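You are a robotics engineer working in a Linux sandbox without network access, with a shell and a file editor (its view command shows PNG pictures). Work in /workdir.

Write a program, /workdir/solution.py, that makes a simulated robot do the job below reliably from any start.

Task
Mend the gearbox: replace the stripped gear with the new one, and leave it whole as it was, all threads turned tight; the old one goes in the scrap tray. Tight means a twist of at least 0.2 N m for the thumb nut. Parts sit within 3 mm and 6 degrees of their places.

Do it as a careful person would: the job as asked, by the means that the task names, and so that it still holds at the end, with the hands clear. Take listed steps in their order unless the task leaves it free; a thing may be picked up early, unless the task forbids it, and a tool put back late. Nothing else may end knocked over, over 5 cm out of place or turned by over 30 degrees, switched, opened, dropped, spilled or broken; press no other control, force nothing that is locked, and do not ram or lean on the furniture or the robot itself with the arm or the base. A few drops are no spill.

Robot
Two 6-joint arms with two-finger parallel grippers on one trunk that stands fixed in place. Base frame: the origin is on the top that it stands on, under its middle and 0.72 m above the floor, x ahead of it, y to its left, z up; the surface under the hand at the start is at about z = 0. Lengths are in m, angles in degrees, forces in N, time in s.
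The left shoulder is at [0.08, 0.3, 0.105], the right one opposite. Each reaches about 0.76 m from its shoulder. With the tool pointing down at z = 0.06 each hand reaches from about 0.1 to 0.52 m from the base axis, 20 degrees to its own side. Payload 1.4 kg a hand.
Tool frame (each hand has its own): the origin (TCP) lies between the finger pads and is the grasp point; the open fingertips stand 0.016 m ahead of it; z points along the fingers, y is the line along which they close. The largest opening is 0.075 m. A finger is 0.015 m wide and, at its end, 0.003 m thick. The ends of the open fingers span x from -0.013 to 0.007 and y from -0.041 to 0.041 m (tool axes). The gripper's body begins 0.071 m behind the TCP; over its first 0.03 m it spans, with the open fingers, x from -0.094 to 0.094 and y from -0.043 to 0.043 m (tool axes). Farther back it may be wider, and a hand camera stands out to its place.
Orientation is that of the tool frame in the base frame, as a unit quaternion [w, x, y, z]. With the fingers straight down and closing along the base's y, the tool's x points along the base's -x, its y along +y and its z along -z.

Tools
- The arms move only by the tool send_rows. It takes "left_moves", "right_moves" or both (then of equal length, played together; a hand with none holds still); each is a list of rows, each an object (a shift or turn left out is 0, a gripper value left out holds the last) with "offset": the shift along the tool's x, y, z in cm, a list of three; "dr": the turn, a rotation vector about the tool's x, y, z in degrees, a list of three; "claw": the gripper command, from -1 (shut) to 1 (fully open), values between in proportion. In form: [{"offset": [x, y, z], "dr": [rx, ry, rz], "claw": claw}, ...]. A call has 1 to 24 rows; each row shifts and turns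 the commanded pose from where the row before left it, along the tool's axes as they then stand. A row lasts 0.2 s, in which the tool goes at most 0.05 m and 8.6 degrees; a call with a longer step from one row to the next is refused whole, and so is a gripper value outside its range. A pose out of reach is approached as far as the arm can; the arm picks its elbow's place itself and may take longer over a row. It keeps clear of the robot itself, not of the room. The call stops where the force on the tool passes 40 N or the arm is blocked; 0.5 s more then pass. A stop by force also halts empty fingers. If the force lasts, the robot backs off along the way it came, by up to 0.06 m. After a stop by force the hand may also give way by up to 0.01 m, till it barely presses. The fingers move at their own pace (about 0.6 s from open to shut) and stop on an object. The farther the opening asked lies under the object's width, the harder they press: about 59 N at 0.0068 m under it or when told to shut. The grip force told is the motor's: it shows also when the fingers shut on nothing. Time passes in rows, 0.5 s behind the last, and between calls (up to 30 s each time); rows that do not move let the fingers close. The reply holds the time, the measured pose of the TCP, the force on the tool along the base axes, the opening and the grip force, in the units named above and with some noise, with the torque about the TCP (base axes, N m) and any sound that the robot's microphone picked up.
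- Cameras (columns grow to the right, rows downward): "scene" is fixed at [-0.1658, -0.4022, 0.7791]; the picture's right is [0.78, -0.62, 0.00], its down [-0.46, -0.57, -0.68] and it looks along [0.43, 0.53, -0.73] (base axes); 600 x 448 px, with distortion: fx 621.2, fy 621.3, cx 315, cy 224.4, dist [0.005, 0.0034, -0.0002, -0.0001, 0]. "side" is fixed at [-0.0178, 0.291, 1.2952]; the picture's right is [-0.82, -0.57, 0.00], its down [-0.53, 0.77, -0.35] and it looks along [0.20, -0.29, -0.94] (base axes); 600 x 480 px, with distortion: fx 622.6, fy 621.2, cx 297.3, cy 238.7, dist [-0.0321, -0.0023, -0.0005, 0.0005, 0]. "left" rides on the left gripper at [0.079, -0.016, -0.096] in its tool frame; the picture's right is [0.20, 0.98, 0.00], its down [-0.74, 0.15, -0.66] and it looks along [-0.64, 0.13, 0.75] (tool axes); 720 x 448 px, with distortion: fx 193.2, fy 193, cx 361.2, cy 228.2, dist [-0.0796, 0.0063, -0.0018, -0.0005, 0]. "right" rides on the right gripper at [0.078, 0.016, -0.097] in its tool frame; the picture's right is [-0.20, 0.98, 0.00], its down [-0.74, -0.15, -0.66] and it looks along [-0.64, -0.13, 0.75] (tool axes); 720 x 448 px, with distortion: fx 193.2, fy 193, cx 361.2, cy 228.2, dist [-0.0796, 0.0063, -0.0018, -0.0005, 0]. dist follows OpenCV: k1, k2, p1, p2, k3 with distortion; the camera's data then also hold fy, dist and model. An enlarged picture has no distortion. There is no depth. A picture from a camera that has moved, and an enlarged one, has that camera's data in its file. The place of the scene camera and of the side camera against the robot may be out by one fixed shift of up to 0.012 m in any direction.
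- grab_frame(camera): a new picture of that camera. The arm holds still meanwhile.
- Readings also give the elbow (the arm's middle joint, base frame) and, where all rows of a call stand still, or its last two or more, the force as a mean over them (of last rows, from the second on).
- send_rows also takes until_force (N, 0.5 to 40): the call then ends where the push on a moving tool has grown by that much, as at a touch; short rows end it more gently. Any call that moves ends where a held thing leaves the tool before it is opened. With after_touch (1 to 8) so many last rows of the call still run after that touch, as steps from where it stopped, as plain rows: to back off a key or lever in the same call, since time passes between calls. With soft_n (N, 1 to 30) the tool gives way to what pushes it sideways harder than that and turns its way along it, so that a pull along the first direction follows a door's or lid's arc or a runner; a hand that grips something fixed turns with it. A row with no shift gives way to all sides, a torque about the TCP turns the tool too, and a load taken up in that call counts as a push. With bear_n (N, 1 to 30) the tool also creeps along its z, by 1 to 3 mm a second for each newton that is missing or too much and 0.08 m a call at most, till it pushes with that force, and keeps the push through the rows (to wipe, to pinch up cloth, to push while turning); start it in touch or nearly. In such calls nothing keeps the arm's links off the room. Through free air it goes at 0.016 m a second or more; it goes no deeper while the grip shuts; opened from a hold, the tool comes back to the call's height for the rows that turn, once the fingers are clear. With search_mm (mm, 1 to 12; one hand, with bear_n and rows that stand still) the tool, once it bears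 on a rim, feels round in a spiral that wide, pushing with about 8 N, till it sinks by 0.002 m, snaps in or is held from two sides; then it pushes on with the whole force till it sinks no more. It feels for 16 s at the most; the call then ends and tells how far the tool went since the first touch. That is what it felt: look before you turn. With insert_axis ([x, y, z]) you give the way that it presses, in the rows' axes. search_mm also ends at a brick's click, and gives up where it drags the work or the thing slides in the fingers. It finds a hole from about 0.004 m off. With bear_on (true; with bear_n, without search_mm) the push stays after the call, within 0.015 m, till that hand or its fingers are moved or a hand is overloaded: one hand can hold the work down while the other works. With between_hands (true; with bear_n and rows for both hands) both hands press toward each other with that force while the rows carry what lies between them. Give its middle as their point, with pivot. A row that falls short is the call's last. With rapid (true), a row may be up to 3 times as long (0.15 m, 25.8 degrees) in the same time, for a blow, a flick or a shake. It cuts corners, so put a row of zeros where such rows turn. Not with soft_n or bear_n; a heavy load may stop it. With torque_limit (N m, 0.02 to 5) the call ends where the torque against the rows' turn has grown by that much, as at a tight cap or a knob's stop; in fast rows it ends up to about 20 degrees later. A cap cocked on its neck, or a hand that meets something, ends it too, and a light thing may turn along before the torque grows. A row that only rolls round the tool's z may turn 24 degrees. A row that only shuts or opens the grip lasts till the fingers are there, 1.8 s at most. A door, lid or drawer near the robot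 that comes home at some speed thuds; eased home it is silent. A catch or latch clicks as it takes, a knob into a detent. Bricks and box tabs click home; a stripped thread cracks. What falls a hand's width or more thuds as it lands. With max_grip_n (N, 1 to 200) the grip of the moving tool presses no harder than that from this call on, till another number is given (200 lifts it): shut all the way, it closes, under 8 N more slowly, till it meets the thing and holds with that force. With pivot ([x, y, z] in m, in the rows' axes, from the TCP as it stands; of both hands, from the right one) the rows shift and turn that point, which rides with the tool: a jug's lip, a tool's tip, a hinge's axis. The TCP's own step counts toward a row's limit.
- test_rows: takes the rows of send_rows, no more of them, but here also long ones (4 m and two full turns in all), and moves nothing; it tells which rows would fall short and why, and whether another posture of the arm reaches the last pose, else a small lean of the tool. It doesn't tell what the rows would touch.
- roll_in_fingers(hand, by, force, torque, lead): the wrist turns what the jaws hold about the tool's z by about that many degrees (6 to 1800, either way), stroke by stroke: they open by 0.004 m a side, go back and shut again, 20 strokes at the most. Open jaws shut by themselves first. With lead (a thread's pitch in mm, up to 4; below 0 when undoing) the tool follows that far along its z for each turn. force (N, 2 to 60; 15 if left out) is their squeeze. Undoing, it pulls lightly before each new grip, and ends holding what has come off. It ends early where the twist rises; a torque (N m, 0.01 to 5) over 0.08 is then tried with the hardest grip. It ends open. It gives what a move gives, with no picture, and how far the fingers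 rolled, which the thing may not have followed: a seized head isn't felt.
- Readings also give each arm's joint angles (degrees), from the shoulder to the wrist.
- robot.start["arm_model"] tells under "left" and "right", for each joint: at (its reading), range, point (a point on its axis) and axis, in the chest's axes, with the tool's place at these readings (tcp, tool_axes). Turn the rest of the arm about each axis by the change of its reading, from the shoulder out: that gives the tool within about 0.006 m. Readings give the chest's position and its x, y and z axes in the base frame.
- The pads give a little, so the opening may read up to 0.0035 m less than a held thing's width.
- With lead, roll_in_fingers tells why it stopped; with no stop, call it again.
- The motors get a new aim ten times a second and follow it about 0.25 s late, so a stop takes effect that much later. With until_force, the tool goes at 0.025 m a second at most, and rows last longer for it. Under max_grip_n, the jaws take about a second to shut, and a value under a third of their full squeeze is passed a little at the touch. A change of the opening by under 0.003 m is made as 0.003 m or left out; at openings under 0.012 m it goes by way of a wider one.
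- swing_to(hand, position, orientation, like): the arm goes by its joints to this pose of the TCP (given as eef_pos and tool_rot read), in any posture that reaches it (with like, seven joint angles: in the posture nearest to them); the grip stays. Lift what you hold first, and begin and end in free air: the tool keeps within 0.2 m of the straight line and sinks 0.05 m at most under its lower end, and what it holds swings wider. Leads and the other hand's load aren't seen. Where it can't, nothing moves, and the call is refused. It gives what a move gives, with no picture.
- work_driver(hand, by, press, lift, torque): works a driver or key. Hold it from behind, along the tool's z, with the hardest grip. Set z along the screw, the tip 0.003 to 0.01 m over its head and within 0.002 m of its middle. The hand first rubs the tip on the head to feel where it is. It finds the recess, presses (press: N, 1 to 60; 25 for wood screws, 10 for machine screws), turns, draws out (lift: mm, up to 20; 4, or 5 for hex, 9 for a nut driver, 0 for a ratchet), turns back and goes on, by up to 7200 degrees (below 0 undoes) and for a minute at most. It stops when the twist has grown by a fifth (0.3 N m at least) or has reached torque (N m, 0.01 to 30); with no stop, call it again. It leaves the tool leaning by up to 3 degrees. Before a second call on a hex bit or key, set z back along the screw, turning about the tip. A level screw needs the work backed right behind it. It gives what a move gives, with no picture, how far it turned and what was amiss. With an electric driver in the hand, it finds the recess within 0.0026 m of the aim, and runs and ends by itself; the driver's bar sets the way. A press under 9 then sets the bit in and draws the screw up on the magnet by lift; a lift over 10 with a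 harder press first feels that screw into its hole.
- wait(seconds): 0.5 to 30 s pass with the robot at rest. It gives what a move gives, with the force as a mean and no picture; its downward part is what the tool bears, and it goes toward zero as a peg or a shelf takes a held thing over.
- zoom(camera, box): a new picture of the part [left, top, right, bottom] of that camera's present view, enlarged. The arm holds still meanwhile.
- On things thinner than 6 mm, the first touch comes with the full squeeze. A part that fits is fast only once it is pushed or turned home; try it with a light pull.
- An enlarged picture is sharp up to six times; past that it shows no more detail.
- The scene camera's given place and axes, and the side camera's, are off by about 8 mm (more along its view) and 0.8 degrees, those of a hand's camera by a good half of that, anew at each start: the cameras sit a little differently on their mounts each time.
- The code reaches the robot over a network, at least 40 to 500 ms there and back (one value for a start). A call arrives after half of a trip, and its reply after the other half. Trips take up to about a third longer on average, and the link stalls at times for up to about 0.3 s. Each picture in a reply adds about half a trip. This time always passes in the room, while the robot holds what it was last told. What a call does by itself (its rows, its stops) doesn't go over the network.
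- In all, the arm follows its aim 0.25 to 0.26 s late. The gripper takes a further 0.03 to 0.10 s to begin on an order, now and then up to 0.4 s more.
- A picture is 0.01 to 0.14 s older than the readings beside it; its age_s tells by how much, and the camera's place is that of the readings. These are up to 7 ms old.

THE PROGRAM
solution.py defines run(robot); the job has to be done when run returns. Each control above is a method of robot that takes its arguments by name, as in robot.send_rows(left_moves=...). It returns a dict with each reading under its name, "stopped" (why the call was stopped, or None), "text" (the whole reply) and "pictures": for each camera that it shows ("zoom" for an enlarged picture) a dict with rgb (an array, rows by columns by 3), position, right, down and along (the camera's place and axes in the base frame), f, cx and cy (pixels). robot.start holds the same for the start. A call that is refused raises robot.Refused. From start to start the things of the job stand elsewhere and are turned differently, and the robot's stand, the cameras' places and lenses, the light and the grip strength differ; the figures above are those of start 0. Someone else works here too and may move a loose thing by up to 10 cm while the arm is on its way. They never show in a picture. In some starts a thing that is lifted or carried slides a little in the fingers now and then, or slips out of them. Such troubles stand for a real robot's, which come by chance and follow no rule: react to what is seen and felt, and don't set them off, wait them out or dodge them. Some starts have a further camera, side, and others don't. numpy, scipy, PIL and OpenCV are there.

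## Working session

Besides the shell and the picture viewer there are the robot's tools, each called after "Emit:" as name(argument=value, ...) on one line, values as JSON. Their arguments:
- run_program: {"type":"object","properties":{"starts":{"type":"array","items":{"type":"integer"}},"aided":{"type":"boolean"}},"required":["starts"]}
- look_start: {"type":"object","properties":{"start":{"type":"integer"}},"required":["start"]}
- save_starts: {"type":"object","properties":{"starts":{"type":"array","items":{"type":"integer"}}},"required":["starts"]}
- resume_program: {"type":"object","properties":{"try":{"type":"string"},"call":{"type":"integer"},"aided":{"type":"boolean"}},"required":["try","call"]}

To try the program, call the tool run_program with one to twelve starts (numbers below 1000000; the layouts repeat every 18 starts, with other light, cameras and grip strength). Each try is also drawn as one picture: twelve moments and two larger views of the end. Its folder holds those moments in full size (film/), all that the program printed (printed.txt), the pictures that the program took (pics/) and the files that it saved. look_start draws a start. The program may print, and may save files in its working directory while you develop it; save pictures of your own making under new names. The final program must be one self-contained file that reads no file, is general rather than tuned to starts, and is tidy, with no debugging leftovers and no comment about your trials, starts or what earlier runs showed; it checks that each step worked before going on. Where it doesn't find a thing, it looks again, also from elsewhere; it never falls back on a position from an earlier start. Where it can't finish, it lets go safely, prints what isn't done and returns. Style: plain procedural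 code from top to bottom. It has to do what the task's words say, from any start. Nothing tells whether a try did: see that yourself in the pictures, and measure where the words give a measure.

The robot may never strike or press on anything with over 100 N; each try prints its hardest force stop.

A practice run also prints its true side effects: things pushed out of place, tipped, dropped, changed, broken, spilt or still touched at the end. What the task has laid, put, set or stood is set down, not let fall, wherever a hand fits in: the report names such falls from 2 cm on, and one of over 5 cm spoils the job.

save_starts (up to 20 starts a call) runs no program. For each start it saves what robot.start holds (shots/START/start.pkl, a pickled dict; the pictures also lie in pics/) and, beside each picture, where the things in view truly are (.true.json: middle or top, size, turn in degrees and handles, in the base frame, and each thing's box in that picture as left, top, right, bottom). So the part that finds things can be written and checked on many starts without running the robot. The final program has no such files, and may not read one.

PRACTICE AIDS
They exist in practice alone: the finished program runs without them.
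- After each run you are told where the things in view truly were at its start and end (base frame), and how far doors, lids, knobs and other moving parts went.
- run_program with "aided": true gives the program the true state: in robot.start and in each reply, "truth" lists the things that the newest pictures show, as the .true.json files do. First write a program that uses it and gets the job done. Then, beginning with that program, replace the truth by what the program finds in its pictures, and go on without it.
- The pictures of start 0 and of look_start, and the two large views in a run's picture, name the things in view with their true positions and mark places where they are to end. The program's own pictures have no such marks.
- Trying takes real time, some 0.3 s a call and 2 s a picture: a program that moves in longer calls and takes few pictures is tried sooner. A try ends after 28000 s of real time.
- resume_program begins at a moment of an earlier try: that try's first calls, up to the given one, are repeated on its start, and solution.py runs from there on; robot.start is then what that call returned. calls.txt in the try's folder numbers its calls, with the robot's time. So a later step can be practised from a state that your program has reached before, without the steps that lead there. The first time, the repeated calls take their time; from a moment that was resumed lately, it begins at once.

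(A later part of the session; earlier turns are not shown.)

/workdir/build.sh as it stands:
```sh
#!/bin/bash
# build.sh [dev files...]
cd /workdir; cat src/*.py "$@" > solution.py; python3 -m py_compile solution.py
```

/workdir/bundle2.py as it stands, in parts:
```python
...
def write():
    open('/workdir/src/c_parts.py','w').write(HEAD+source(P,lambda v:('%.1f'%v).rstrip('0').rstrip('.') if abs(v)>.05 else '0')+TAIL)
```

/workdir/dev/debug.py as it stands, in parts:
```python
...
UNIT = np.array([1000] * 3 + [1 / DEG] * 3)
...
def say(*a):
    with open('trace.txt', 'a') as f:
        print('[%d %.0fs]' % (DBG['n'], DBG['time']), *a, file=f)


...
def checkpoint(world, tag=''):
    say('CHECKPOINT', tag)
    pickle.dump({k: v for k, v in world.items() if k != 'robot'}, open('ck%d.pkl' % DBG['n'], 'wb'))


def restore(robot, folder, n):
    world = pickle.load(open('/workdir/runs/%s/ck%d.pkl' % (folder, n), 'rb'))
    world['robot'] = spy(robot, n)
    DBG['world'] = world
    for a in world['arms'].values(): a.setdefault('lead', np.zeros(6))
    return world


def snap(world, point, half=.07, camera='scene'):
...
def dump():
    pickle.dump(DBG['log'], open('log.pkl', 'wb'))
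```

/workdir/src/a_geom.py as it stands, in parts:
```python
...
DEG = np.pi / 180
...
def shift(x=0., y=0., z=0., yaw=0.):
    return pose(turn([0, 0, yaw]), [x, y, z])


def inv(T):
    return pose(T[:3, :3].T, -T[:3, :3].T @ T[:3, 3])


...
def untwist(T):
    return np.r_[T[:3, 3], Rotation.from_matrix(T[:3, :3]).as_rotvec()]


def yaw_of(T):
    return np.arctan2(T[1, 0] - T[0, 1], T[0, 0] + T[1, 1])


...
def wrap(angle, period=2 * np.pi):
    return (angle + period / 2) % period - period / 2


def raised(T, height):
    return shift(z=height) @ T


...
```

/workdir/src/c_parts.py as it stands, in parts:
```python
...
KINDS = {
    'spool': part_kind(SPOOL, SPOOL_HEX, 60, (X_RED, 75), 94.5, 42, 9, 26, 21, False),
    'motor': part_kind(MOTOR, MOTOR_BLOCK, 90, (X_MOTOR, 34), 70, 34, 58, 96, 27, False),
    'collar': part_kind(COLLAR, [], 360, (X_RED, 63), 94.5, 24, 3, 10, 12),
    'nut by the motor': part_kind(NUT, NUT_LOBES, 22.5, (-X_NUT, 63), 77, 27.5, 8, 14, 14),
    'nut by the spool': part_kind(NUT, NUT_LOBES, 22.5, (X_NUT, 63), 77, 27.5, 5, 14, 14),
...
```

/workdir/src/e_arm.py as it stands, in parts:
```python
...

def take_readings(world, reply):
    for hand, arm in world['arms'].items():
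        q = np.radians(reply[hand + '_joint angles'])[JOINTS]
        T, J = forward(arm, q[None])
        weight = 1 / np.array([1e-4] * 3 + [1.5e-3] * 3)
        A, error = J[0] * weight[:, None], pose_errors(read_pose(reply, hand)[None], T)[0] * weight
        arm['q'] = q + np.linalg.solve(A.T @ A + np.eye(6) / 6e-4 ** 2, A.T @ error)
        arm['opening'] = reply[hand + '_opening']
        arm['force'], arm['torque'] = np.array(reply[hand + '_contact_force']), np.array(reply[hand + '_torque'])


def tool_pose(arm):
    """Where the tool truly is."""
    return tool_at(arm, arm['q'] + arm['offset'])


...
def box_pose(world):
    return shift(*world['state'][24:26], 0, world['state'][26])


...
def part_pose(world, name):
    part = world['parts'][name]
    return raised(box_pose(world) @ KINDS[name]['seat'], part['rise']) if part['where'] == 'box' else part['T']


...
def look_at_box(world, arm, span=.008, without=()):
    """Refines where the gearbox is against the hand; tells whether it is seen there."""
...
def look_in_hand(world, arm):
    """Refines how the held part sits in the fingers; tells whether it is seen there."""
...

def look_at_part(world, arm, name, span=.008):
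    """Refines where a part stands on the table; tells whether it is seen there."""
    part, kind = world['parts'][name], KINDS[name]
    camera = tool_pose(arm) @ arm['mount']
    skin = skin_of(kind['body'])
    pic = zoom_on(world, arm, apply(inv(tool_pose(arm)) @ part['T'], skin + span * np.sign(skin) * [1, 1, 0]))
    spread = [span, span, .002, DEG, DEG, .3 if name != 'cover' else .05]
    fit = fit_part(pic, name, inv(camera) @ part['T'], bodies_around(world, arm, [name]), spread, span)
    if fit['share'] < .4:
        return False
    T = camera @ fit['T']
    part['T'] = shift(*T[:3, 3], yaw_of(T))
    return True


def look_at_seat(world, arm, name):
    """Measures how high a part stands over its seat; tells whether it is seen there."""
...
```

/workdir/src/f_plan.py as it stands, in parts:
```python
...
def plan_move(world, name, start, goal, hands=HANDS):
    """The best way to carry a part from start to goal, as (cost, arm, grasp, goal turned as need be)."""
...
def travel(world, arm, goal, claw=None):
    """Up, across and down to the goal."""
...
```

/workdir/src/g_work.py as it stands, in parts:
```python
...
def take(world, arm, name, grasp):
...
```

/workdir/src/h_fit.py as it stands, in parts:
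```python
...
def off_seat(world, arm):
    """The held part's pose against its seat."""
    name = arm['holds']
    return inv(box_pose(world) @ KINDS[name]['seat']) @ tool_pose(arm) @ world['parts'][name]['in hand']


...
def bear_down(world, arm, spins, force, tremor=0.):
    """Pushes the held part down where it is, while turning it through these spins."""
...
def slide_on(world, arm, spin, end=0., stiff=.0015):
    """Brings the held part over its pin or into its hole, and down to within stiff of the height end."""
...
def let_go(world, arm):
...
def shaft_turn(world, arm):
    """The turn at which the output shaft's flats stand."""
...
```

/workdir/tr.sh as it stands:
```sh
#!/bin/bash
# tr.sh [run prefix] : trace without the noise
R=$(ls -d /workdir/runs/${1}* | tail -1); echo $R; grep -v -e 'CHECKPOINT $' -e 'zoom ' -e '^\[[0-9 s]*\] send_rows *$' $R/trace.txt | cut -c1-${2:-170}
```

```bash
cd /workdir; for f in dev/x5.py dev/x6.py dev/x8.py dev/x10.py dev/rough.py; do echo "#### $f"; cat $f; done; ./tr.sh 022 | tail -50
```

```text
#### dev/x5.py


def run(robot):
    try:
        world = new_world(spy(robot)); DBG['world'] = world
        views = []
        for arm in world['arms'].values():
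            T = aim_of(arm)
            glide(world, arm, pointing_down(T[0, 3] - .01, T[1, 3], .175, 0, .2), pointing_down(.27, .36 * arm['side'], .19, 0, .25))
            locate_camera(world, arm)
        for arm in world['arms'].values():
            s = arm['side']
            for P in (pointing_down(.27, .36 * s, .19, .2 * s, .25), pointing_down(.25, .14 * s, .19, -.3 * s, .25), pointing_down(.22, .3 * s, .19, -1. * s, .25)):
                glide(world, arm, P)
                pic = world['robot'].grab_frame(camera=arm['hand'])['pictures'][arm['hand']]
                views.append({'pic': pic, 'camera': tool_pose(arm) @ arm['mount'], 'mount': arm['mount'], 'opening': arm['opening'], 'hand': arm['hand'], 'q': arm['q'].copy()})
        pickle.dump(views, open('views.pkl', 'wb'))
        arm = world['arms']['right']
        rec = []
        glide(world, arm, pointing_down(.25, -.5, .18), pointing_down(.25, -.5, .04), claw=-1)
        glide(world, arm, pointing_down(.25, -.5, .0), pace=.02, until_force=5)
        sync(world, arm)
        glide(world, arm, raised(aim_of(arm), -.01), pace=.02)
        q0 = arm['sent'].copy()
        for j, size in enumerate((1, .7, .7, 2, 2, 3)):
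            for a in (1, -1, 0):
                play(world, arm, [q0 + a * size * DEG * np.eye(6)[j]], lead=False)
                r = call(world, 'wait', seconds=.6)
                rec.append((arm['sent'].copy(), arm['q'].copy(), np.r_[r['right_mean force'], r['right_torque']]))
        glide(world, arm, pointing_down(.25, -.5, .08))
        pickle.dump(rec, open('rec.pkl', 'wb'))
    finally:
        dump()
#### dev/x6.py


def run(robot):
    try:
        world = restore(robot, '010_start4', 203)
        arm = world['arms']['right']; name = 'nut by the spool'; part = world['parts'][name]
        part['rise'] = .0177
        now_held(world, arm, name)
        go(world, arm, raised(aim_of(arm), .015))
        look_in_hand(world, arm)
        H = part['in hand']
        set_down(world, arm, shift(.25, -.35, 0, yaw_of(pointing_down(0, 0, 0, 0) @ H)))
        checkpoint(world, name)
        for name, spot in (('nut by the motor', (.19, -.39)), ('cover', (.33, -.55)), ('spacer', (.24, -.28)), ('blue gear', (.19, -.2)), ('stripped gear', (.27, .06))):
            cost, arm, G, goal = plan_move(world, name, part_pose(world, name), shift(*spot), ['right'])
            say('PLAN', name, cost, yaw_of(G @ inv(pointing_down(0, 0, 0))) / DEG, tilt_of(G @ inv(pointing_down(0, 0, 0))) / DEG)
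            take(world, arm, name, G)
            snap(world, tool_pose(arm)[:3, 3] - [0, 0, .03])
            if name[:3] == 'nut':
                goal = shift(*spot, 0, yaw_of(pointing_down(0, 0, 0, 0) @ world['parts'][name]['in hand']))
            set_down(world, arm, goal)
            checkpoint(world, name)
            if name in ('cover', 'blue gear', 'stripped gear'):
                B = box_pose(world)
                for x, yaw in ((-.02, 0), (.02, 90), (.04, -75)):
                    P = pointing_down(*apply(B, [x, 0, .125]), (yaw + 14) * DEG, .1)
                    travel(world, arm, P, 1); look_at_box(world, arm)
                    pic = zoom_on(world, arm, apply(inv(tool_pose(arm)) @ B, [[-.06, -.03, .02], [-.06, .03, .06], [.09, .03, .02], [.09, -.03, .09]]))
                    find_shape(pic, box_shape(world), [inv(tool_pose(arm) @ arm['mount']) @ box_pose(world)], bodies_around(world, arm, ['box']), [.001] * 3 + [.003] * 3, .001)
                snap(world, apply(B, [0, 0, .04]), .08)
        checkpoint(world, 'end')
    except Exception:
        import traceback; say(traceback.format_exc())
    finally:
        dump()
#### dev/x8.py


def run(robot):
    try:
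        world = restore(robot, '016_start4', 556)
        arm = world['arms']['right']
        take_readings(world, robot.start); lost_aim(arm); arm['bias'][:] = 0
        for _ in range(3): look_in_hand(world, arm)
        for name in ('nut by the motor', 'nut by the spool'):
            seat = box_pose(world) @ KINDS[name]['seat']
            spin = 0
            if name != 'nut by the motor':
                cost, arm, G, goal = plan_move(world, name, part_pose(world, name), seat, ['right'])
                take(world, arm, name, G)
            checkpoint(world, 'holding ' + name)
            if name == 'cover':
                h = slide_on(world, arm, spin)
                say('HEIGHT', h * 1000)
                bear_down(world, arm, [spin] * 8, 6., .4 * DEG)
                snap(world, tool_pose(arm)[:3, 3] - [0, 0, .01])
                let_go(world, arm)
            else:
                screw_on(world, arm, name)
                call(world, 'wait', seconds=.5); say('wait', arm['torque'])
                sync(world, arm)
                set_jaws(world, arm, .04)
                go(world, arm, raised(aim_of(arm), .025))
            look_at_box(world, arm)
            rise_seen(world, arm, name)
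            checkpoint(world, name)
    except Exception:
        import traceback; say(traceback.format_exc())
    finally:
        dump()
#### dev/x10.py


def run(robot):
    try:
        world = restore(robot, '021_start4', 832)
        arm = world['arms']['right']
        for name, rise in ():
            world['parts'][name]['rise'] = rise
            reach_for(world, arm, name, inv(part_pose(world, name)) @ over_nut(world, name, stroke_of(world, arm, name)[1]))
            screw_down(world, arm, name)
            glide(world, arm, tool_pose(arm))
            set_jaws(world, arm, .04)
            go(world, arm, raised(aim_of(arm), .025))
            say(look_at_seat(world, arm, name))
            checkpoint(world, name)
        for name in ('motor', 'spool'):
            seat = box_pose(world) @ KINDS[name]['seat']
            if name == 'spool':
                world['parts'][name]['T'] = shift(*world['parts'][name]['T'][:3, 3], -34 * DEG)
            spin = 0
            if name == 'spool':
                for p in ((.362, -.389), (.409, -.417)):
                    world['parts'][name]['T'] = shift(*p, 0, -34 * DEG)
                    cost, arm, G, goal = plan_move(world, name, part_pose(world, name), seat, ['right'])
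                    spin = yaw_of(inv(seat) @ goal)
                    try:
                        take(world, arm, name, G); break
                    except Missing:
                        say('missing')
            checkpoint(world, 'holding ' + name)
            if name == 'spool':
                travel(world, arm, over_seat(world, arm, spin, .03)); look_at_box(world, arm)
                t = shaft_turn(world, arm); say('SHAFT', t / DEG)
                spin += wrap(t - spin, 60 * DEG)
            h = slide_on(world, arm, spin, 0, .0065 if name == 'motor' else .016)
            say('HEIGHT', h * 1000)
            last = 2
            for f in (6,) if name == 'collar' else (6, 10, 14, 18, 22, 26, 30, 34):
                h = bear_down(world, arm, [spin] * 6, np.linspace(last, f, 6)); last = f
                if h + .00013 * f < .0005 and f >= 14: break
            bear_down(world, arm, [spin] * 4, np.linspace(last, 2, 4)); look_at_box(world, arm); look_in_hand(world, arm); say('seen', untwist(off_seat(world, arm)) * UNIT)
            snap(world, tool_pose(arm)[:3, 3] - [0, 0, .01])
            let_go(world, arm)
            say(look_at_seat(world, arm, name))
            checkpoint(world, name)
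    except Exception:
        import traceback; say(traceback.format_exc())
    finally:
        dump()
#### dev/rough.py


def hover(world, arm, target):
    for _ in range(4):
        settle(world, arm, target())
        look_at_box(world, arm)
        e = untwist(inv(target()) @ tool_pose(arm))
        say('hover', e * UNIT, 'bias', arm['bias'] / DEG, 'off', arm['offset'] / DEG)
        if np.linalg.norm(e[:2]) < .001: break


def rough_take(world, name, spot):
    kind = KINDS[name]
    cost, arm, G, goal = plan_move(world, name, part_pose(world, name), spot, ['right'])
    say('PLAN', name, cost, yaw_of(G @ inv(pointing_down(0, 0, 0))) / DEG, tilt_of(G @ inv(pointing_down(0, 0, 0))) / DEG)
    up = kind['height'] - kind['tip'] + .012
    travel(world, arm, raised(part_pose(world, name) @ G, up + .01), claw_for(kind['width'] + .018))
    look_at_box(world, arm)
    hover(world, arm, lambda: raised(part_pose(world, name) @ G, up))
    glide(world, arm, part_pose(world, name) @ G, pace=.04)
    say('down', untwist(inv(part_pose(world, name) @ G) @ tool_pose(arm)) * UNIT, (arm['q'] - arm['sent']) / DEG)
    look_at_box(world, arm)
    say('down', untwist(inv(part_pose(world, name) @ G) @ tool_pose(arm)) * UNIT)
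    return arm, G, goal


def rough_lift(world, arm, name, G):
    kind = KINDS[name]; part = world['parts'][name]
    part['in hand'] = inv(G); part['where'] = 'hand'; arm['holds'] = name
    top = raised(box_pose(world) @ kind['seat'] @ G, kind['entry'] - kind['seat'][2, 3] + .008)
    glide(world, arm, top, pace=.03, until_force=15)
    say('lifted', untwist(inv(top) @ tool_pose(arm)) * UNIT, arm['force'], arm['opening'])
    box_may_have_moved(world, .001)
    look_in_hand(world, arm); look_at_box(world, arm)


def rough_park(world, arm, name, goal):
    part = world['parts'][name]; kind = KINDS[name]
    T = goal @ inv(part['in hand'])
    travel(world, arm, raised(T, .015)); settle(world, arm, raised(T, .012))
    glide(world, arm, raised(T, -.015), pace=.015, until_force=4)
    part['T'] = tool_pose(arm) @ part['in hand']
    say('put', untwist(inv(goal) @ part['T']) * UNIT, arm['force'])
    set_jaws(world, arm, kind['width'] + .02)
    part['where'] = 'table'; arm['holds'] = None
    glide(world, arm, raised(tool_pose(arm), kind['height'] - kind['tip'] + .02), pace=.08)
    pic = zoom_on(world, arm, apply(inv(tool_pose(arm)) @ part['T'], skin_of(kind['body']) * [1.5, 1.5, 1]))
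    fit_part(pic, name, inv(tool_pose(arm) @ arm['mount']) @ part['T'], bodies_around(world, arm, [name]), [.004] * 3 + [2 * DEG] * 2 + [.3], .006)
    checkpoint(world, name)




def nut_grasp(world, name, yaw):
    return pointing_down(*part_pose(world, name)[:3, 3] + [0, 0, KINDS[name]['tip'] + .016], yaw) @ shift(-.001)


def arc(world, arm, name, a, b, rise=0., step=7 * DEG, **options):
    count = 1 + int(abs(b - a) / step)
    goals = [raised(nut_grasp(world, name, a + (b - a) * k / count), rise * k / count) for k in range(count + 1)]
    return play(world, arm, commands_for(arm, inverse(arm, goals)[0]), **options)


def look_nut(world, arm, name):
    kind = KINDS[name]
    P = part_pose(world, name)
    pic = zoom_on(world, arm, apply(inv(tool_pose(arm)) @ P, skin_of(kind['body'])))
    C = tool_pose(arm) @ arm['mount']
    fit = fit_part(pic, name, inv(C) @ P, [hand_body(arm)], [.0004, .0004, .002, .3 * DEG, .3 * DEG, .3], .002)
    return untwist(inv(box_pose(world) @ kind['seat']) @ C @ fit['T'])


[860 1447s] True
[860 1447s] CHECKPOINT motor
[863 1454s]   fit look_at_part:spool p863 share 0.01 good 1 [-0.28 -0.13 -0.39  0.08  0.08 29.98]
[863 1454s] missing
[866 1458s]   fit look_at_part:spool p866 share 0.85 good 128 [ 3.57 -8.59 -0.77  0.02  0.18 30.06]
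[866 1458s] reach spool 0.029 [-9.94 -2.61 -4.02  0.53 -0.11 30.23]
[868 1460s]   fit look_at_part:spool p868 share 0.80 good 123 [ 0.16 -0.13  0.7  -0.    0.14  0.38]
[868 1460s] reach spool 0.029 [-0.03  1.88  1.92 -0.23 -0.    0.4 ]
[870 1462s]   fit look_at_part:spool p870 share 0.84 good 127 [-0.52  0.44 -0.48  0.06  0.25 -0.25]
[870 1462s] reach spool 0 [ 1.08 -2.24 -2.8   0.07  0.05 -0.23]
[872 1463s]   fit look_at_part:spool p872 share 0.85 good 129 [ 0.5   0.21  0.63 -0.04  0.23  0.22]
[872 1463s] reach spool 0 [ 0.72  0.12  0.63 -0.08  0.13  0.31]
[874 1467s] lifted [-0.09  0.19  0.82 -0.23 -0.01  0.32] [ 0.8 -0.2 -1.8] 0.0414
[875 1467s]   fit look_in_hand:spool p875 share 0.80 good 105 [-0.45  0.23 -0.46  0.07  0.3  -0.49]
[875 1467s] CHECKPOINT holding spool
[878 1473s]   fit look_at_box p878 share 0.74 good 796 [-1.33 -0.6  -0.43  0.09  0.11  0.21]
[879 1473s]   fit shaft_turn p879 share 0.00 good 0 [0. 0. 0. 0. 0. 0.]
[879 1473s] SHAFT 0.0
[882 1476s]   fit look_at_box p882 share 0.73 good 778 [-0.92 -0.1   0.41  0.09  0.13 -0.02]
[883 1476s]   fit look_in_hand:spool p883 share 0.85 good 111 [-0.08 -0.01  0.01 -0.01  0.03  0.32]
[883 1476s] line up spool [-1.78 -0.48 26.22 -0.06  0.15  0.54]
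[885 1481s]   fit look_at_box p885 share 0.73 good 787 [ 1.3  -0.31 -0.45 -0.08 -0.05 -0.22]
[885 1481s] line up spool [-1.3   1.28 25.23  0.39  0.25  0.14]
[887 1486s]   fit look_at_box p887 share 0.73 good 777 [-0.41 -0.11  0.22  0.03  0.13  0.14]
[887 1486s] line up spool [ 0.43  0.71 24.46  0.16 -0.13 -0.25]
[889 1490s]   fit look_at_box p889 share 0.73 good 775 [-0.53  0.12  0.04  0.1   0.1   0.02]
[889 1490s] line up spool [-0.38 -0.59 25.36 -0.1   0.08  0.22]
[890 1492s] lower 14.360944603344285 [-0.14 -0.12 15.81  0.07 -0.01 -0.  ] [2.  0.8 5.4]
[891 1494s] lower 4.808517896513872 [ 0.21 -0.29 15.11  0.62 -0.01 -0.18] [2.1 0.7 9.4]
[891 1494s] HEIGHT 15.108978991418029
[892 1496s] bear 6.0 [ 0.35  0.15 14.91 -0.08 -0.02 -0.31] [-1.2 -0.2  7.6]
[893 1498s] bear 10.0 [ 0.32  0.1  14.42  0.01 -0.01 -0.31] [ 1.7  0.7 14.2]
[894 1500s] bear 14.0 [ 0.32 -0.23 14.14 -0.05  0.02 -0.34] [ 0.8  0.3 17. ]
[895 1502s] bear 18.0 [ 0.43 -0.13 13.28  0.04 -0.01 -0.23] [-0.3  0.2 19.8]
[896 1504s] bear 22.0 [ 0.37 -0.33 12.81  0.05  0.03 -0.26] [ 0.5 -0.6 24.9]
[897 1506s] bear 26.0 [-0.08 -0.49 11.48 -0.01  0.09 -0.3 ] [-1.2 -0.7 26.2]
[898 1508s] bear 30.0 [-0.46 -1.58  8.81 -0.46  0.12 -0.26] [ 0.5  0.9 30.5]
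[899 1510s] bear 34.0 [ 0.27 -1.69  7.43 -0.1   0.12 -0.29] [-2.8 -0.1 34.3]
[900 1511s] bear 34.0 [ 0.45 -0.24 15.21  1.01  0.04 -0.27] [-0.5  0.5  5. ]
[901 1511s]   fit look_at_box p901 share 0.73 good 748 [ 0.67  0.27 -0.76  0.14  0.03 -0.15]
[902 1511s]   fit look_in_hand:spool p902 share 0.87 good 114 [ 0.04 -0.02  0.03 -0.03 -0.05  0.03]
[902 1511s] seen [-0.12 -0.23 15.96  0.91  0.02 -0.09]
[903 1511s]   snap scene
[907 1516s]   fit look_at_box p907 share 0.73 good 740 [ 0.2  -0.09  0.48  0.01  0.04 -0.  ]
[908 1516s]   fit look_at_seat:spool p908 share 0.19 good 29 [ 0.14 -0.04 -2.98  0.04  0.26 -6.97]
[908 1516s]   fit look_at_seat:spool p908 share 0.20 good 31 [ 0.22  0.07 -0.4  -0.1   0.05 -3.59]
[908 1516s]   fit look_at_seat:spool p908 share 0.14 good 21 [-0.01 -0.16 -1.23  0.19  0.18 16.98]
[908 1516s]   fit look_at_seat:spool p908 share 0.23 good 35 [ 0.75 -0.22  0.67  0.29  0.71 -2.48]
[908 1516s] False
[908 1516s] CHECKPOINT spool
```

View /workdir/start0/pics/000_scene.png

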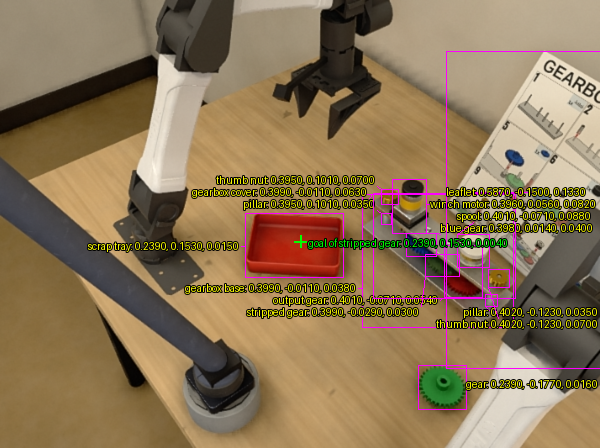

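```bash
cd /workdir; ./tr.sh 022 | head -42; tail -5 runs/022_start4/calls.txt | cut -c1-300; python3 - <<'E'
import pickle
L=pickle.load(open('/workdir/runs/022_start4/log.pkl','rb'))
for e in L:
    if e.get('call')=='send_rows' and 845<e['n']<858: print(e['n'], [k for k in e['reply'] if not k.startswith(('left','right','chest'))], e['reply'].get('heard'))
E
```

```text
/workdir/runs/022_start4
[832 0s] CHECKPOINT holding motor
[836 1412s]   fit look_at_box p836 share 0.76 good 721 [-2.51  1.63 -0.7  -0.02  0.36  0.03]
[837 1412s]   fit look_in_hand:motor p837 share 0.76 good 93 [ 0.12  0.19 -0.05  0.08 -0.11 -0.02]
[837 1412s] line up motor [ 3.16 -2.26 38.69 -0.25 -0.51 -0.06]
[839 1418s]   fit look_at_box p839 share 0.75 good 726 [ 0.21 -0.59  0.27 -0.17  0.17 -0.1 ]
[839 1418s] line up motor [ 0.34  1.44 37.25 -0.09 -0.38  0.15]
[841 1422s]   fit look_at_box p841 share 0.74 good 719 [ 0.38  0.19 -0.02 -0.05  0.09 -0.09]
[841 1422s] line up motor [ 0.12  0.14 39.21 -0.11 -0.2   0.25]
[842 1424s] lower 28.209637352431617 [ 0.64 -0.9  27.51  0.06 -0.04 -0.3 ] [3.9 3.4 0.1]
[843 1426s] lower 16.51038755751166 [ 1.11 -0.63 15.41  0.05 -0.03 -0.41] [ 1.9  2.7 -1.1]
[844 1427s] lower 4.4056859105076995 [ 0.19 -0.06  5.42  0.22  0.17 -0.4 ] [ 2.2  3.2 -0.3]
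[845 1428s] lower -3.0 [ 0.16 -0.01  1.51  0.23  0.17 -0.39] [1.6 1.6 3.1]
[845 1428s] HEIGHT 1.5053189961716922
[846 1430s] bear 6.0 [ 0.63 -0.05  0.59  0.11 -0.03 -0.46] [-0.4 -0.1  5.5]
[847 1432s] bear 10.0 [ 0.55 -0.23  0.15  0.07 -0.06 -0.41] [0.3 1.4 9.3]
[848 1434s] bear 14.0 [ 0.71 -0.36 -0.5   0.05 -0.13 -0.39] [-0.6  0.1 12.6]
[849 1436s] bear 18.0 [ 1.22 -0.1  -0.95  0.01 -0.14 -0.4 ] [-1.6  0.3 16.1]
[850 1438s] send_rows  heard: snap
[850 1438s] bear 22.0 [ 0.4  -0.17 -2.2  -0.06 -0.14 -0.37] [-0.7 -0.4 20.1]
[851 1440s] bear 26.0 [ 1.03 -0.23 -3.14 -0.18 -0.1  -0.44] [-1.2  0.8 25.4]
[852 1442s] bear 26.0 [-1.35 -1.02  0.78 -0.09  0.33 -0.39] [-0.3  0.6 -2.4]
[853 1442s]   fit look_at_box p853 share 0.72 good 694 [-1.66 -0.69 -0.18 -0.1   0.34  0.03]
[854 1442s]   fit look_in_hand:motor p854 share 0.77 good 95 [-0.09 -0.09 -0.   -0.08  0.07  0.33]
[854 1442s] seen [ 0.01 -0.45  0.59 -0.06  0.07 -0.08]
[855 1442s]   snap scene
[859 1447s]   fit look_at_box p859 share 0.76 good 741 [ 0.38  0.32 -0.72 -0.19  0.08 -0.1 ]
[860 1447s]   fit look_at_seat:motor p860 share 0.69 good 158 [-0.18 -0.5   0.56 -0.22  0.29  0.61]
[860 1447s]   fit look_at_seat:motor p860 share 0.69 good 157 [-0.17 -0.5   3.54 -0.22  0.29  0.58]
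[860 1447s]   fit look_at_seat:motor p860 share 0.69 good 157 [-0.17 -0.49 -2.42 -0.21  0.29  0.54]
[860 1447s]   fit look_at_seat:motor p860 share 0.40 good 92 [ -0.07   0.     2.89  -0.32   0.38 -18.6 ]
[860 1447s] rise motor 0.5604103938693095 0.691101658800957
[860 1447s] True
[860 1447s] CHECKPOINT motor
[863 1454s]   fit look_at_part:spool p863 share 0.01 good 1 [-0.28 -0.13 -0.39  0.08  0.08 29.98]
[863 1454s] missing
[866 1458s]   fit look_at_part:spool p866 share 0.85 good 128 [ 3.57 -8.59 -0.77  0.02  0.18 30.06]
[866 1458s] reach spool 0.029 [-9.94 -2.61 -4.02  0.53 -0.11 30.23]
[868 1460s]   fit look_at_part:spool p868 share 0.80 good 123 [ 0.16 -0.13  0.7  -0.    0.14  0.38]
[868 1460s] reach spool 0.029 [-0.03  1.88  1.92 -0.23 -0.    0.4 ]
[870 1462s]   fit look_at_part:spool p870 share 0.84 good 127 [-0.52  0.44 -0.48  0.06  0.25 -0.25]
[870 1462s] reach spool 0 [ 1.08 -2.24 -2.8   0.07  0.05 -0.23]
904 1513.9 s send_rows
905 1515.0 s send_rows
906 1516.3 s send_rows
907 1516.5 s zoom
908 1517.2 s zoom
846 ['stopped', 'time'] None
847 ['stopped', 'time'] None
848 ['stopped', 'time'] None
849 ['stopped', 'time'] None
850 ['stopped', 'time', 'heard'] snap
851 ['stopped', 'time'] None
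852 ['stopped', 'time'] None
856 ['stopped', 'time'] None
857 ['stopped', 'time'] None
```

```bash
cd /workdir; python3 - <<'E'
s=open('src/e_arm.py').read()
s=s.replace("""    take_readings(world, reply)
    return reply
""","""    take_readings(world, reply)
    world['heard'] = world.get('heard', '') + str(reply.get('heard') or '')
    return reply
""")
open('src/e_arm.py','w').write(s)
E
cat > dev/x11.py <<'E'


def run(robot):
    try:
        world = restore(robot, '022_start4', 860)
        arm = world['arms']['right']
        name = 'spool'
        seat = box_pose(world) @ KINDS[name]['seat']
        world['parts'][name]['T'] = shift(.409, -.417, 0, -4 * DEG)
        cost, arm, G, goal = plan_move(world, name, part_pose(world, name), seat, ['right'])
        for off, h in ((0, .03), (.02, .03), (.01, .045)):
            travel(world, arm, raised(goal @ G, h) @ shift(off), 1.); look_at_box(world, arm)
            t = shaft_turn(world, arm); say('SHAFT', t / DEG)
        spin = yaw_of(inv(seat) @ goal)
        before = yaw_of(world['parts'][name]['T'])
        take(world, arm, name, G)
        spin = yaw_of(inv(seat) @ goal @ G @ world['parts'][name]['in hand'])
        spin += wrap(t - spin, 60 * DEG)
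        checkpoint(world, 'holding ' + name)
        h = slide_on(world, arm, spin, 0, .016)
        say('HEIGHT', h * 1000)
        last = 2
        for f in (6, 10, 14, 18, 22, 26, 30):
            h = bear_down(world, arm, [spin] * 6, np.linspace(last, f, 6)); last = f
            if 'snap' in world['heard']: break
        bear_down(world, arm, [spin] * 4, np.linspace(last, 2, 4)); look_at_box(world, arm); look_in_hand(world, arm); say('seen', untwist(off_seat(world, arm)) * UNIT)
        snap(world, tool_pose(arm)[:3, 3] - [0, 0, .01])
        let_go(world, arm)
        say(look_at_seat(world, arm, name))
        checkpoint(world, name)
    except Exception:
        import traceback; say(traceback.format_exc())
    finally:
        dump()
E
./build.sh dev/debug.py dev/x11.py
```

```text
(no output)
```

Emit:
resume_program(try="022_start4", call=860)

```text
start 4: the program ran to its end; ended at 1464 s after 15 calls; force stops 0; side effects: winch leaflet is still touched; picture: runs/023_start4/film.png
truly, at the start (base frame, m): gearbox base middle [0.316, -0.17, 0.038], turned -76.0 degrees; output gear middle [0.331, -0.228, 0.054], turned -76.0 degrees; spacer middle [0.31, -0.146, 0.019], turned -76.0 degrees; gear middle [0.176, -0.063, 0.016], turned 59.0 degrees; blue gear middle [0.31, -0.146, 0.04], turned -76.0 degrees; pillar middle [0.289, -0.061, 0.035], turned -76.0 degrees; pillar middle [0.344, -0.279, 0.035], turned -76.0 degrees; gearbox cover middle [0.316, -0.17, 0.063], turned -76.0 degrees; shaft collar middle [0.331, -0.228, 0.068], turned -76.0 degrees; thumb nut middle [0.289, -0.061, 0.07], turned -76.0 degrees; thumb nut middle [0.344, -0.279, 0.07], turned -76.0 degrees; winch motor middle [0.3, -0.105, 0.082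], turned -76.0 degrees; spool middle [0.331, -0.228, 0.088], turned -76.0 degrees; stripped gear middle [0.321, -0.187, 0.03], turned -76.0 degrees; scrap tray top [0.324, 0.16, 0.004], turned -87.0 degrees; scrap tray middle [0.324, 0.16, 0.015], turned -87.0 degrees
truly, at the end (base frame, m): gearbox base middle [0.317, -0.17, 0.038], turned -74.0 degrees; output gear middle [0.333, -0.228, 0.054], turned -74.0 degrees; gear middle [0.321, -0.187, 0.03], turned -12.0 degrees; blue gear middle [0.31, -0.146, 0.04], turned -84.0 degrees; pillar middle [0.287, -0.062, 0.035], turned -74.0 degrees; pillar middle [0.347, -0.278, 0.035], turned -74.0 degrees; gearbox cover middle [0.317, -0.17, 0.063], turned -74.0 degrees; shaft collar middle [0.333, -0.227, 0.068], turned -75.0 degrees; thumb nut middle [0.286, -0.062, 0.07], turned -169.0 degrees; thumb nut middle [0.347, -0.278, 0.07], turned 86.0 degrees; winch motor middle [0.298, -0.105, 0.082], turned -75.0 degrees; spool middle [0.423, -0.416, 0.013], turned -33.0 degrees; stripped gear middle [0.264, 0.06, 0.02], turned -12.0 degrees; scrap tray top [0.324, 0.16, 0.004], turned -87.0 degrees; leaflet middle [0.52, -0.108, 0.133], turned -92.0 degrees; scrap tray middle [0.324, 0.16, 0.015], turned -87.0 degrees
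```

```bash
cd /workdir; ./tr.sh 023 | tail -40
```

```text
/workdir/runs/023_start4
[863 1451s]   fit look_at_box p863 share 0.74 good 846 [ 0.82 -0.47 -0.11  0.11 -0.09 -0.06]
[864 1451s]   fit shaft_turn p864 share 0.64 good 62 [-0.22 -0.91  0.88  0.02  0.   30.29]
[864 1451s] SHAFT 30.286150115275397
[867 1454s]   fit look_at_box p867 share 0.72 good 825 [-1.2   0.41  0.04  0.21 -0.04  0.17]
[868 1454s]   fit shaft_turn p868 share 0.66 good 64 [-0.41 -0.96  1.11  0.04  0.   29.9 ]
[868 1454s] SHAFT 29.89630402904957
[871 1457s]   fit look_at_box p871 share 0.73 good 841 [-0.91 -1.57 -0.51 -0.26  0.07  0.02]
[872 1457s]   fit shaft_turn p872 share 0.66 good 63 [-0.16 -0.88  0.88  0.02  0.01 30.29]
[872 1457s] SHAFT 30.288045563828565
[875 1463s]   fit look_at_part:spool p875 share 0.18 good 27 [ 0.91 -7.79 -0.93  0.2  -0.28  1.82]
[875 1463s] Traceback (most recent call last):
  File "solution.py", line 1330, in run
    take(world, arm, name, G)
    ~~~~^^^^^^^^^^^^^^^^^^^^^
  File "solution.py", line 1051, in take
    reach_for(world, arm, name, grasp)
    ~~~~~~~~~^^^^^^^^^^^^^^^^^^^^^^^^^
  File "solution.py", line 958, in reach_for
    sight(world, arm, name)
    ~~~~~^^^^^^^^^^^^^^^^^^
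  File "solution.py", line 946, in sight
    raise Missing(name)
<run_path>.Missing: spool
```

View /workdir/runs/023_start4/film.png

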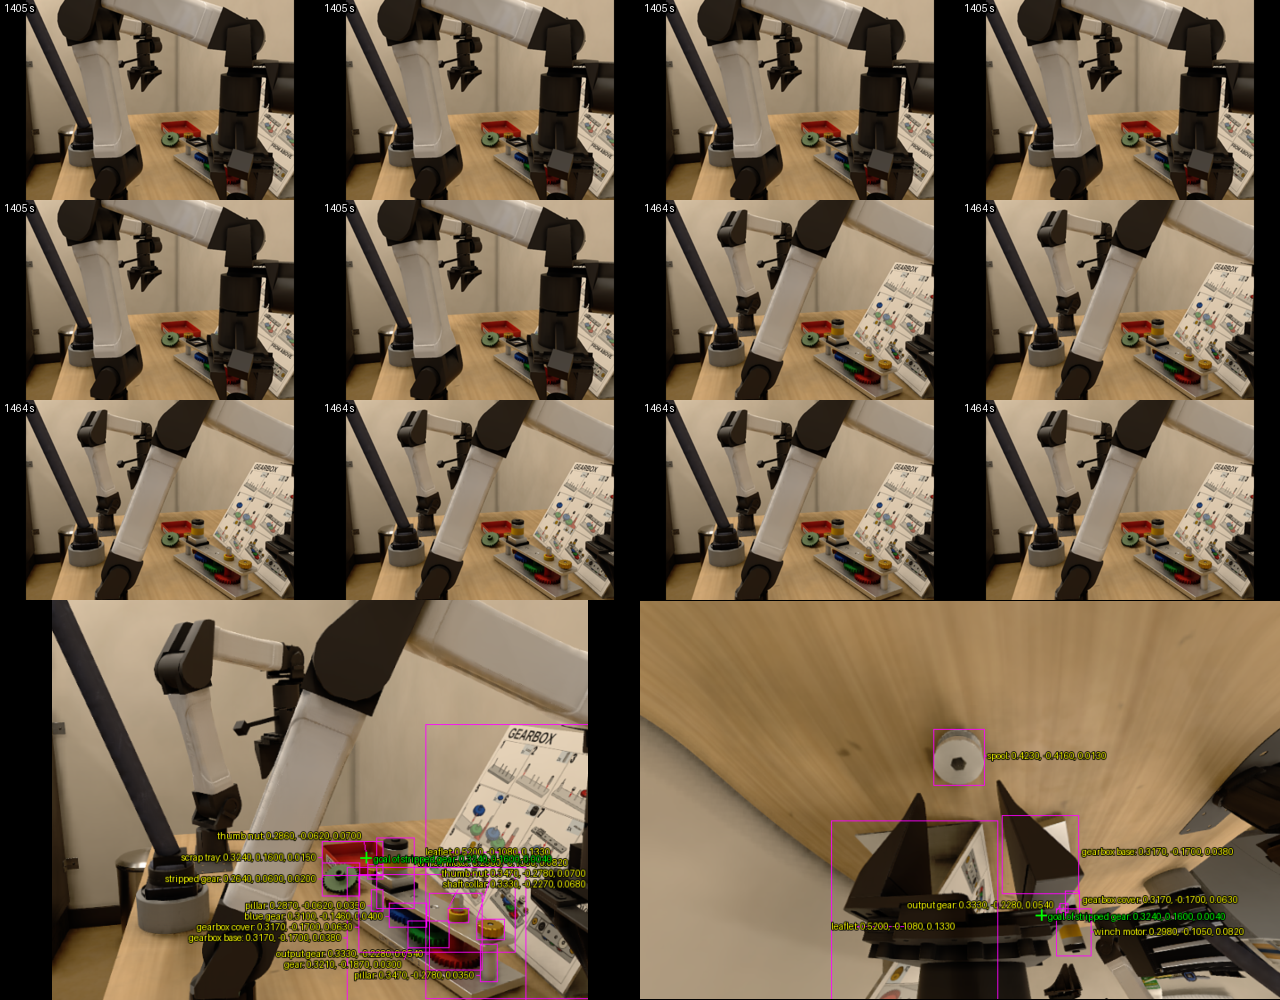

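```bash
cd /workdir; python3 - <<'E'
s=open('dev/x11.py').read()
s=s.replace("shift(.409, -.417, 0, -4 * DEG)","shift(.414, -.424, 0, -4 * DEG)\n        world['map'] = {'obstacles': np.array([[x, y, z] for x in (.44, .48, .52, .56) for y in np.arange(-.33, .1, .02) for z in np.arange(0, min(.27, (x - .41) * 2.5), .02)])}")
s=s.replace("((0, .03), (.02, .03), (.01, .045))","((0, .03),)")
open('dev/x11.py','w').write(s)
s=open('src/e_arm.py').read()
s=s.replace("def look_at_part(world, arm, name, span=.008):","def look_at_part(world, arm, name, span=.018):")
open('src/e_arm.py','w').write(s)
E
./build.sh dev/debug.py dev/x11.py
```

```text
(no output)
```

Emit:
resume_program(try="022_start4", call=860)

```text
start 4: the program ran to its end; ended at 1501 s after 40 calls; force stops 0; side effects: none; picture: runs/024_start4/film.png
truly, at the start (base frame, m): gearbox base middle [0.316, -0.17, 0.038], turned -76.0 degrees; output gear middle [0.331, -0.228, 0.054], turned -76.0 degrees; spacer middle [0.31, -0.146, 0.019], turned -76.0 degrees; gear middle [0.176, -0.063, 0.016], turned 59.0 degrees; blue gear middle [0.31, -0.146, 0.04], turned -76.0 degrees; pillar middle [0.289, -0.061, 0.035], turned -76.0 degrees; pillar middle [0.344, -0.279, 0.035], turned -76.0 degrees; gearbox cover middle [0.316, -0.17, 0.063], turned -76.0 degrees; shaft collar middle [0.331, -0.228, 0.068], turned -76.0 degrees; thumb nut middle [0.289, -0.061, 0.07], turned -76.0 degrees; thumb nut middle [0.344, -0.279, 0.07], turned -76.0 degrees; winch motor middle [0.3, -0.105, 0.082], turned -76.0 degrees; spool middle [0.331, -0.228, 0.088], turned -76.0 degrees; stripped gear middle [0.321, -0.187, 0.03], turned -76.0 degrees; scrap tray top [0.324, 0.16, 0.004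], turned -87.0 degrees; scrap tray middle [0.324, 0.16, 0.015], turned -87.0 degrees
truly, at the end (base frame, m): gearbox base middle [0.317, -0.17, 0.038], turned -74.0 degrees; output gear middle [0.333, -0.228, 0.054], turned -74.0 degrees; gear middle [0.321, -0.187, 0.03], turned -12.0 degrees; blue gear middle [0.31, -0.146, 0.04], turned -84.0 degrees; pillar middle [0.287, -0.062, 0.035], turned -74.0 degrees; pillar middle [0.347, -0.278, 0.035], turned -74.0 degrees; gearbox cover middle [0.317, -0.17, 0.063], turned -74.0 degrees; shaft collar middle [0.333, -0.228, 0.068], turned -74.0 degrees; thumb nut middle [0.286, -0.062, 0.07], turned -169.0 degrees; thumb nut middle [0.347, -0.278, 0.07], turned 86.0 degrees; winch motor middle [0.298, -0.105, 0.082], turned -75.0 degrees; spool middle [0.333, -0.228, 0.088], turned -74.0 degrees; stripped gear middle [0.264, 0.06, 0.02], turned -12.0 degrees; scrap tray top [0.324, 0.16, 0.004], turned -87.0 degrees; leaflet middle [0.515, -0.109, 0.133], turned -93.0 degrees; scrap tray middle [0.324, 0.16, 0.015], turned -87.0 degrees
```

```bash
cd /workdir; ./tr.sh 024 | tail -60
```

```text
/workdir/runs/024_start4
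[863 1452s]   fit look_at_box p863 share 0.74 good 841 [ 0.02 -0.18 -0.73  0.14 -0.15  0.1 ]
[864 1452s]   fit shaft_turn p864 share 0.67 good 65 [-0.28 -0.8   0.92  0.02 -0.   29.67]
[864 1452s] SHAFT 29.672483109292134
[867 1459s]   fit look_at_part:spool p867 share 0.84 good 128 [-6.27 -2.83 -0.76  0.21  0.1  -0.6 ]
[867 1459s] reach spool 0.029 [-7.18 -6.66 -2.42  0.35 -0.48 -0.56]
[869 1461s]   fit look_at_part:spool p869 share 0.80 good 123 [-0.17 -0.65  1.09  0.07  0.07 -0.21]
[869 1461s] reach spool 0.029 [-2.92  0.64  4.48 -0.87 -0.17 -0.26]
[872 1464s]   fit look_at_part:spool p872 share 0.85 good 129 [-0.27 -0.21 -0.84  0.04  0.28  0.18]
[872 1464s] reach spool 0 [-0.04 -0.84 -3.72  0.49 -0.08  0.34]
[874 1465s]   fit look_at_part:spool p874 share 0.86 good 130 [0.01 0.42 0.11 0.05 0.22 0.18]
[874 1465s] reach spool 0 [ 1.01 -0.37 -1.16  0.12 -0.06  0.12]
[877 1470s] lifted [-0.36  0.85  2.14 -0.16  0.05 -0.32] [ 0.7 -0.2 -1.8] 0.0414
[878 1470s]   fit look_in_hand:spool p878 share 0.78 good 100 [-0.74  1.09  0.21 -0.12  0.8  -0.02]
[878 1470s] CHECKPOINT holding spool
[881 1476s]   fit look_at_box p881 share 0.71 good 756 [ 0.12  0.14 -0.18  0.08  0.24 -0.19]
[882 1476s]   fit look_in_hand:spool p882 share 0.86 good 110 [-0.01 -0.   -0.02 -0.01 -0.    0.06]
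[882 1476s] line up spool [-0.06 -0.83 25.11  0.08 -0.18 -0.04]
[884 1481s]   fit look_at_box p884 share 0.72 good 760 [-0.76 -0.98  0.36 -0.07 -0.04  0.22]
[884 1481s] line up spool [ 0.57  0.17 23.    0.03 -0.07 -0.35]
[885 1483s] lower 12.003119537429285 [ 0.26  0.67 12.68  0.11 -0.11  0.24] [ 1.2 -0.7  0.6]
[886 1485s] lower 1.683423304394048 [-0.67  0.69  2.25 -0.04 -0.05  0.32] [ 0.1 -0.3  1.9]
[887 1486s] lower -3.0 [-0.87  0.59  0.94 -0.05 -0.03  0.34] [ 0.7 -0.3  4.6]
[887 1486s] HEIGHT 0.9377590039864082
[888 1488s] bear 6.0 [-1.53  0.23  0.44 -0.03  0.1  30.01] [-0.2 -0.1  5.9]
[889 1490s] bear 10.0 [-2.01 -0.08 -0.19  0.02  0.11 30.19] [ 1.8 -0.2 12.8]
[890 1492s] bear 14.0 [-2.33 -0.21 -0.74 -0.07  0.22 30.12] [-2.  -1.5 14.3]
[891 1494s] send_rows  heard: snap
[891 1494s] bear 18.0 [-1.51 -0.21 -2.18 -0.06  0.24 30.03] [ 0.5 -0.1 18.1]
[892 1495s] bear 18.0 [-0.5  -0.32  0.37  0.01 -0.06 30.15] [-0.2 -0.6 -1.3]
[893 1495s]   fit look_at_box p893 share 0.71 good 710 [-0.02 -0.26  0.21  0.04 -0.05  0.  ]
[894 1495s]   fit look_in_hand:spool p894 share 0.88 good 112 [-0.01  0.05 -0.03  0.05  0.05 -0.03]
[894 1495s] seen [-0.46 -0.01  0.09  0.04  0.04 30.1 ]
[895 1495s]   snap scene
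[899 1500s]   fit look_at_box p899 share 0.71 good 708 [-0.4  -0.51  0.55 -0.05  0.    0.12]
[900 1500s]   fit look_at_seat:spool p900 share 0.79 good 120 [ -0.05  -0.01  -0.08   0.04   0.13 -29.97]
[900 1500s]   fit look_at_seat:spool p900 share 0.79 good 120 [ -0.05  -0.     2.91   0.04   0.14 -29.98]
[900 1500s]   fit look_at_seat:spool p900 share 0.79 good 120 [ -0.05  -0.01  -3.07   0.04   0.13 -29.97]
[900 1500s]   fit look_at_seat:spool p900 share 0.21 good 32 [ -0.03  -0.     0.17   0.01   0.09 -16.32]
[900 1500s] rise spool -0.0803426375945715 0.7871620264376523
[900 1500s] True
[900 1500s] CHECKPOINT spool
```

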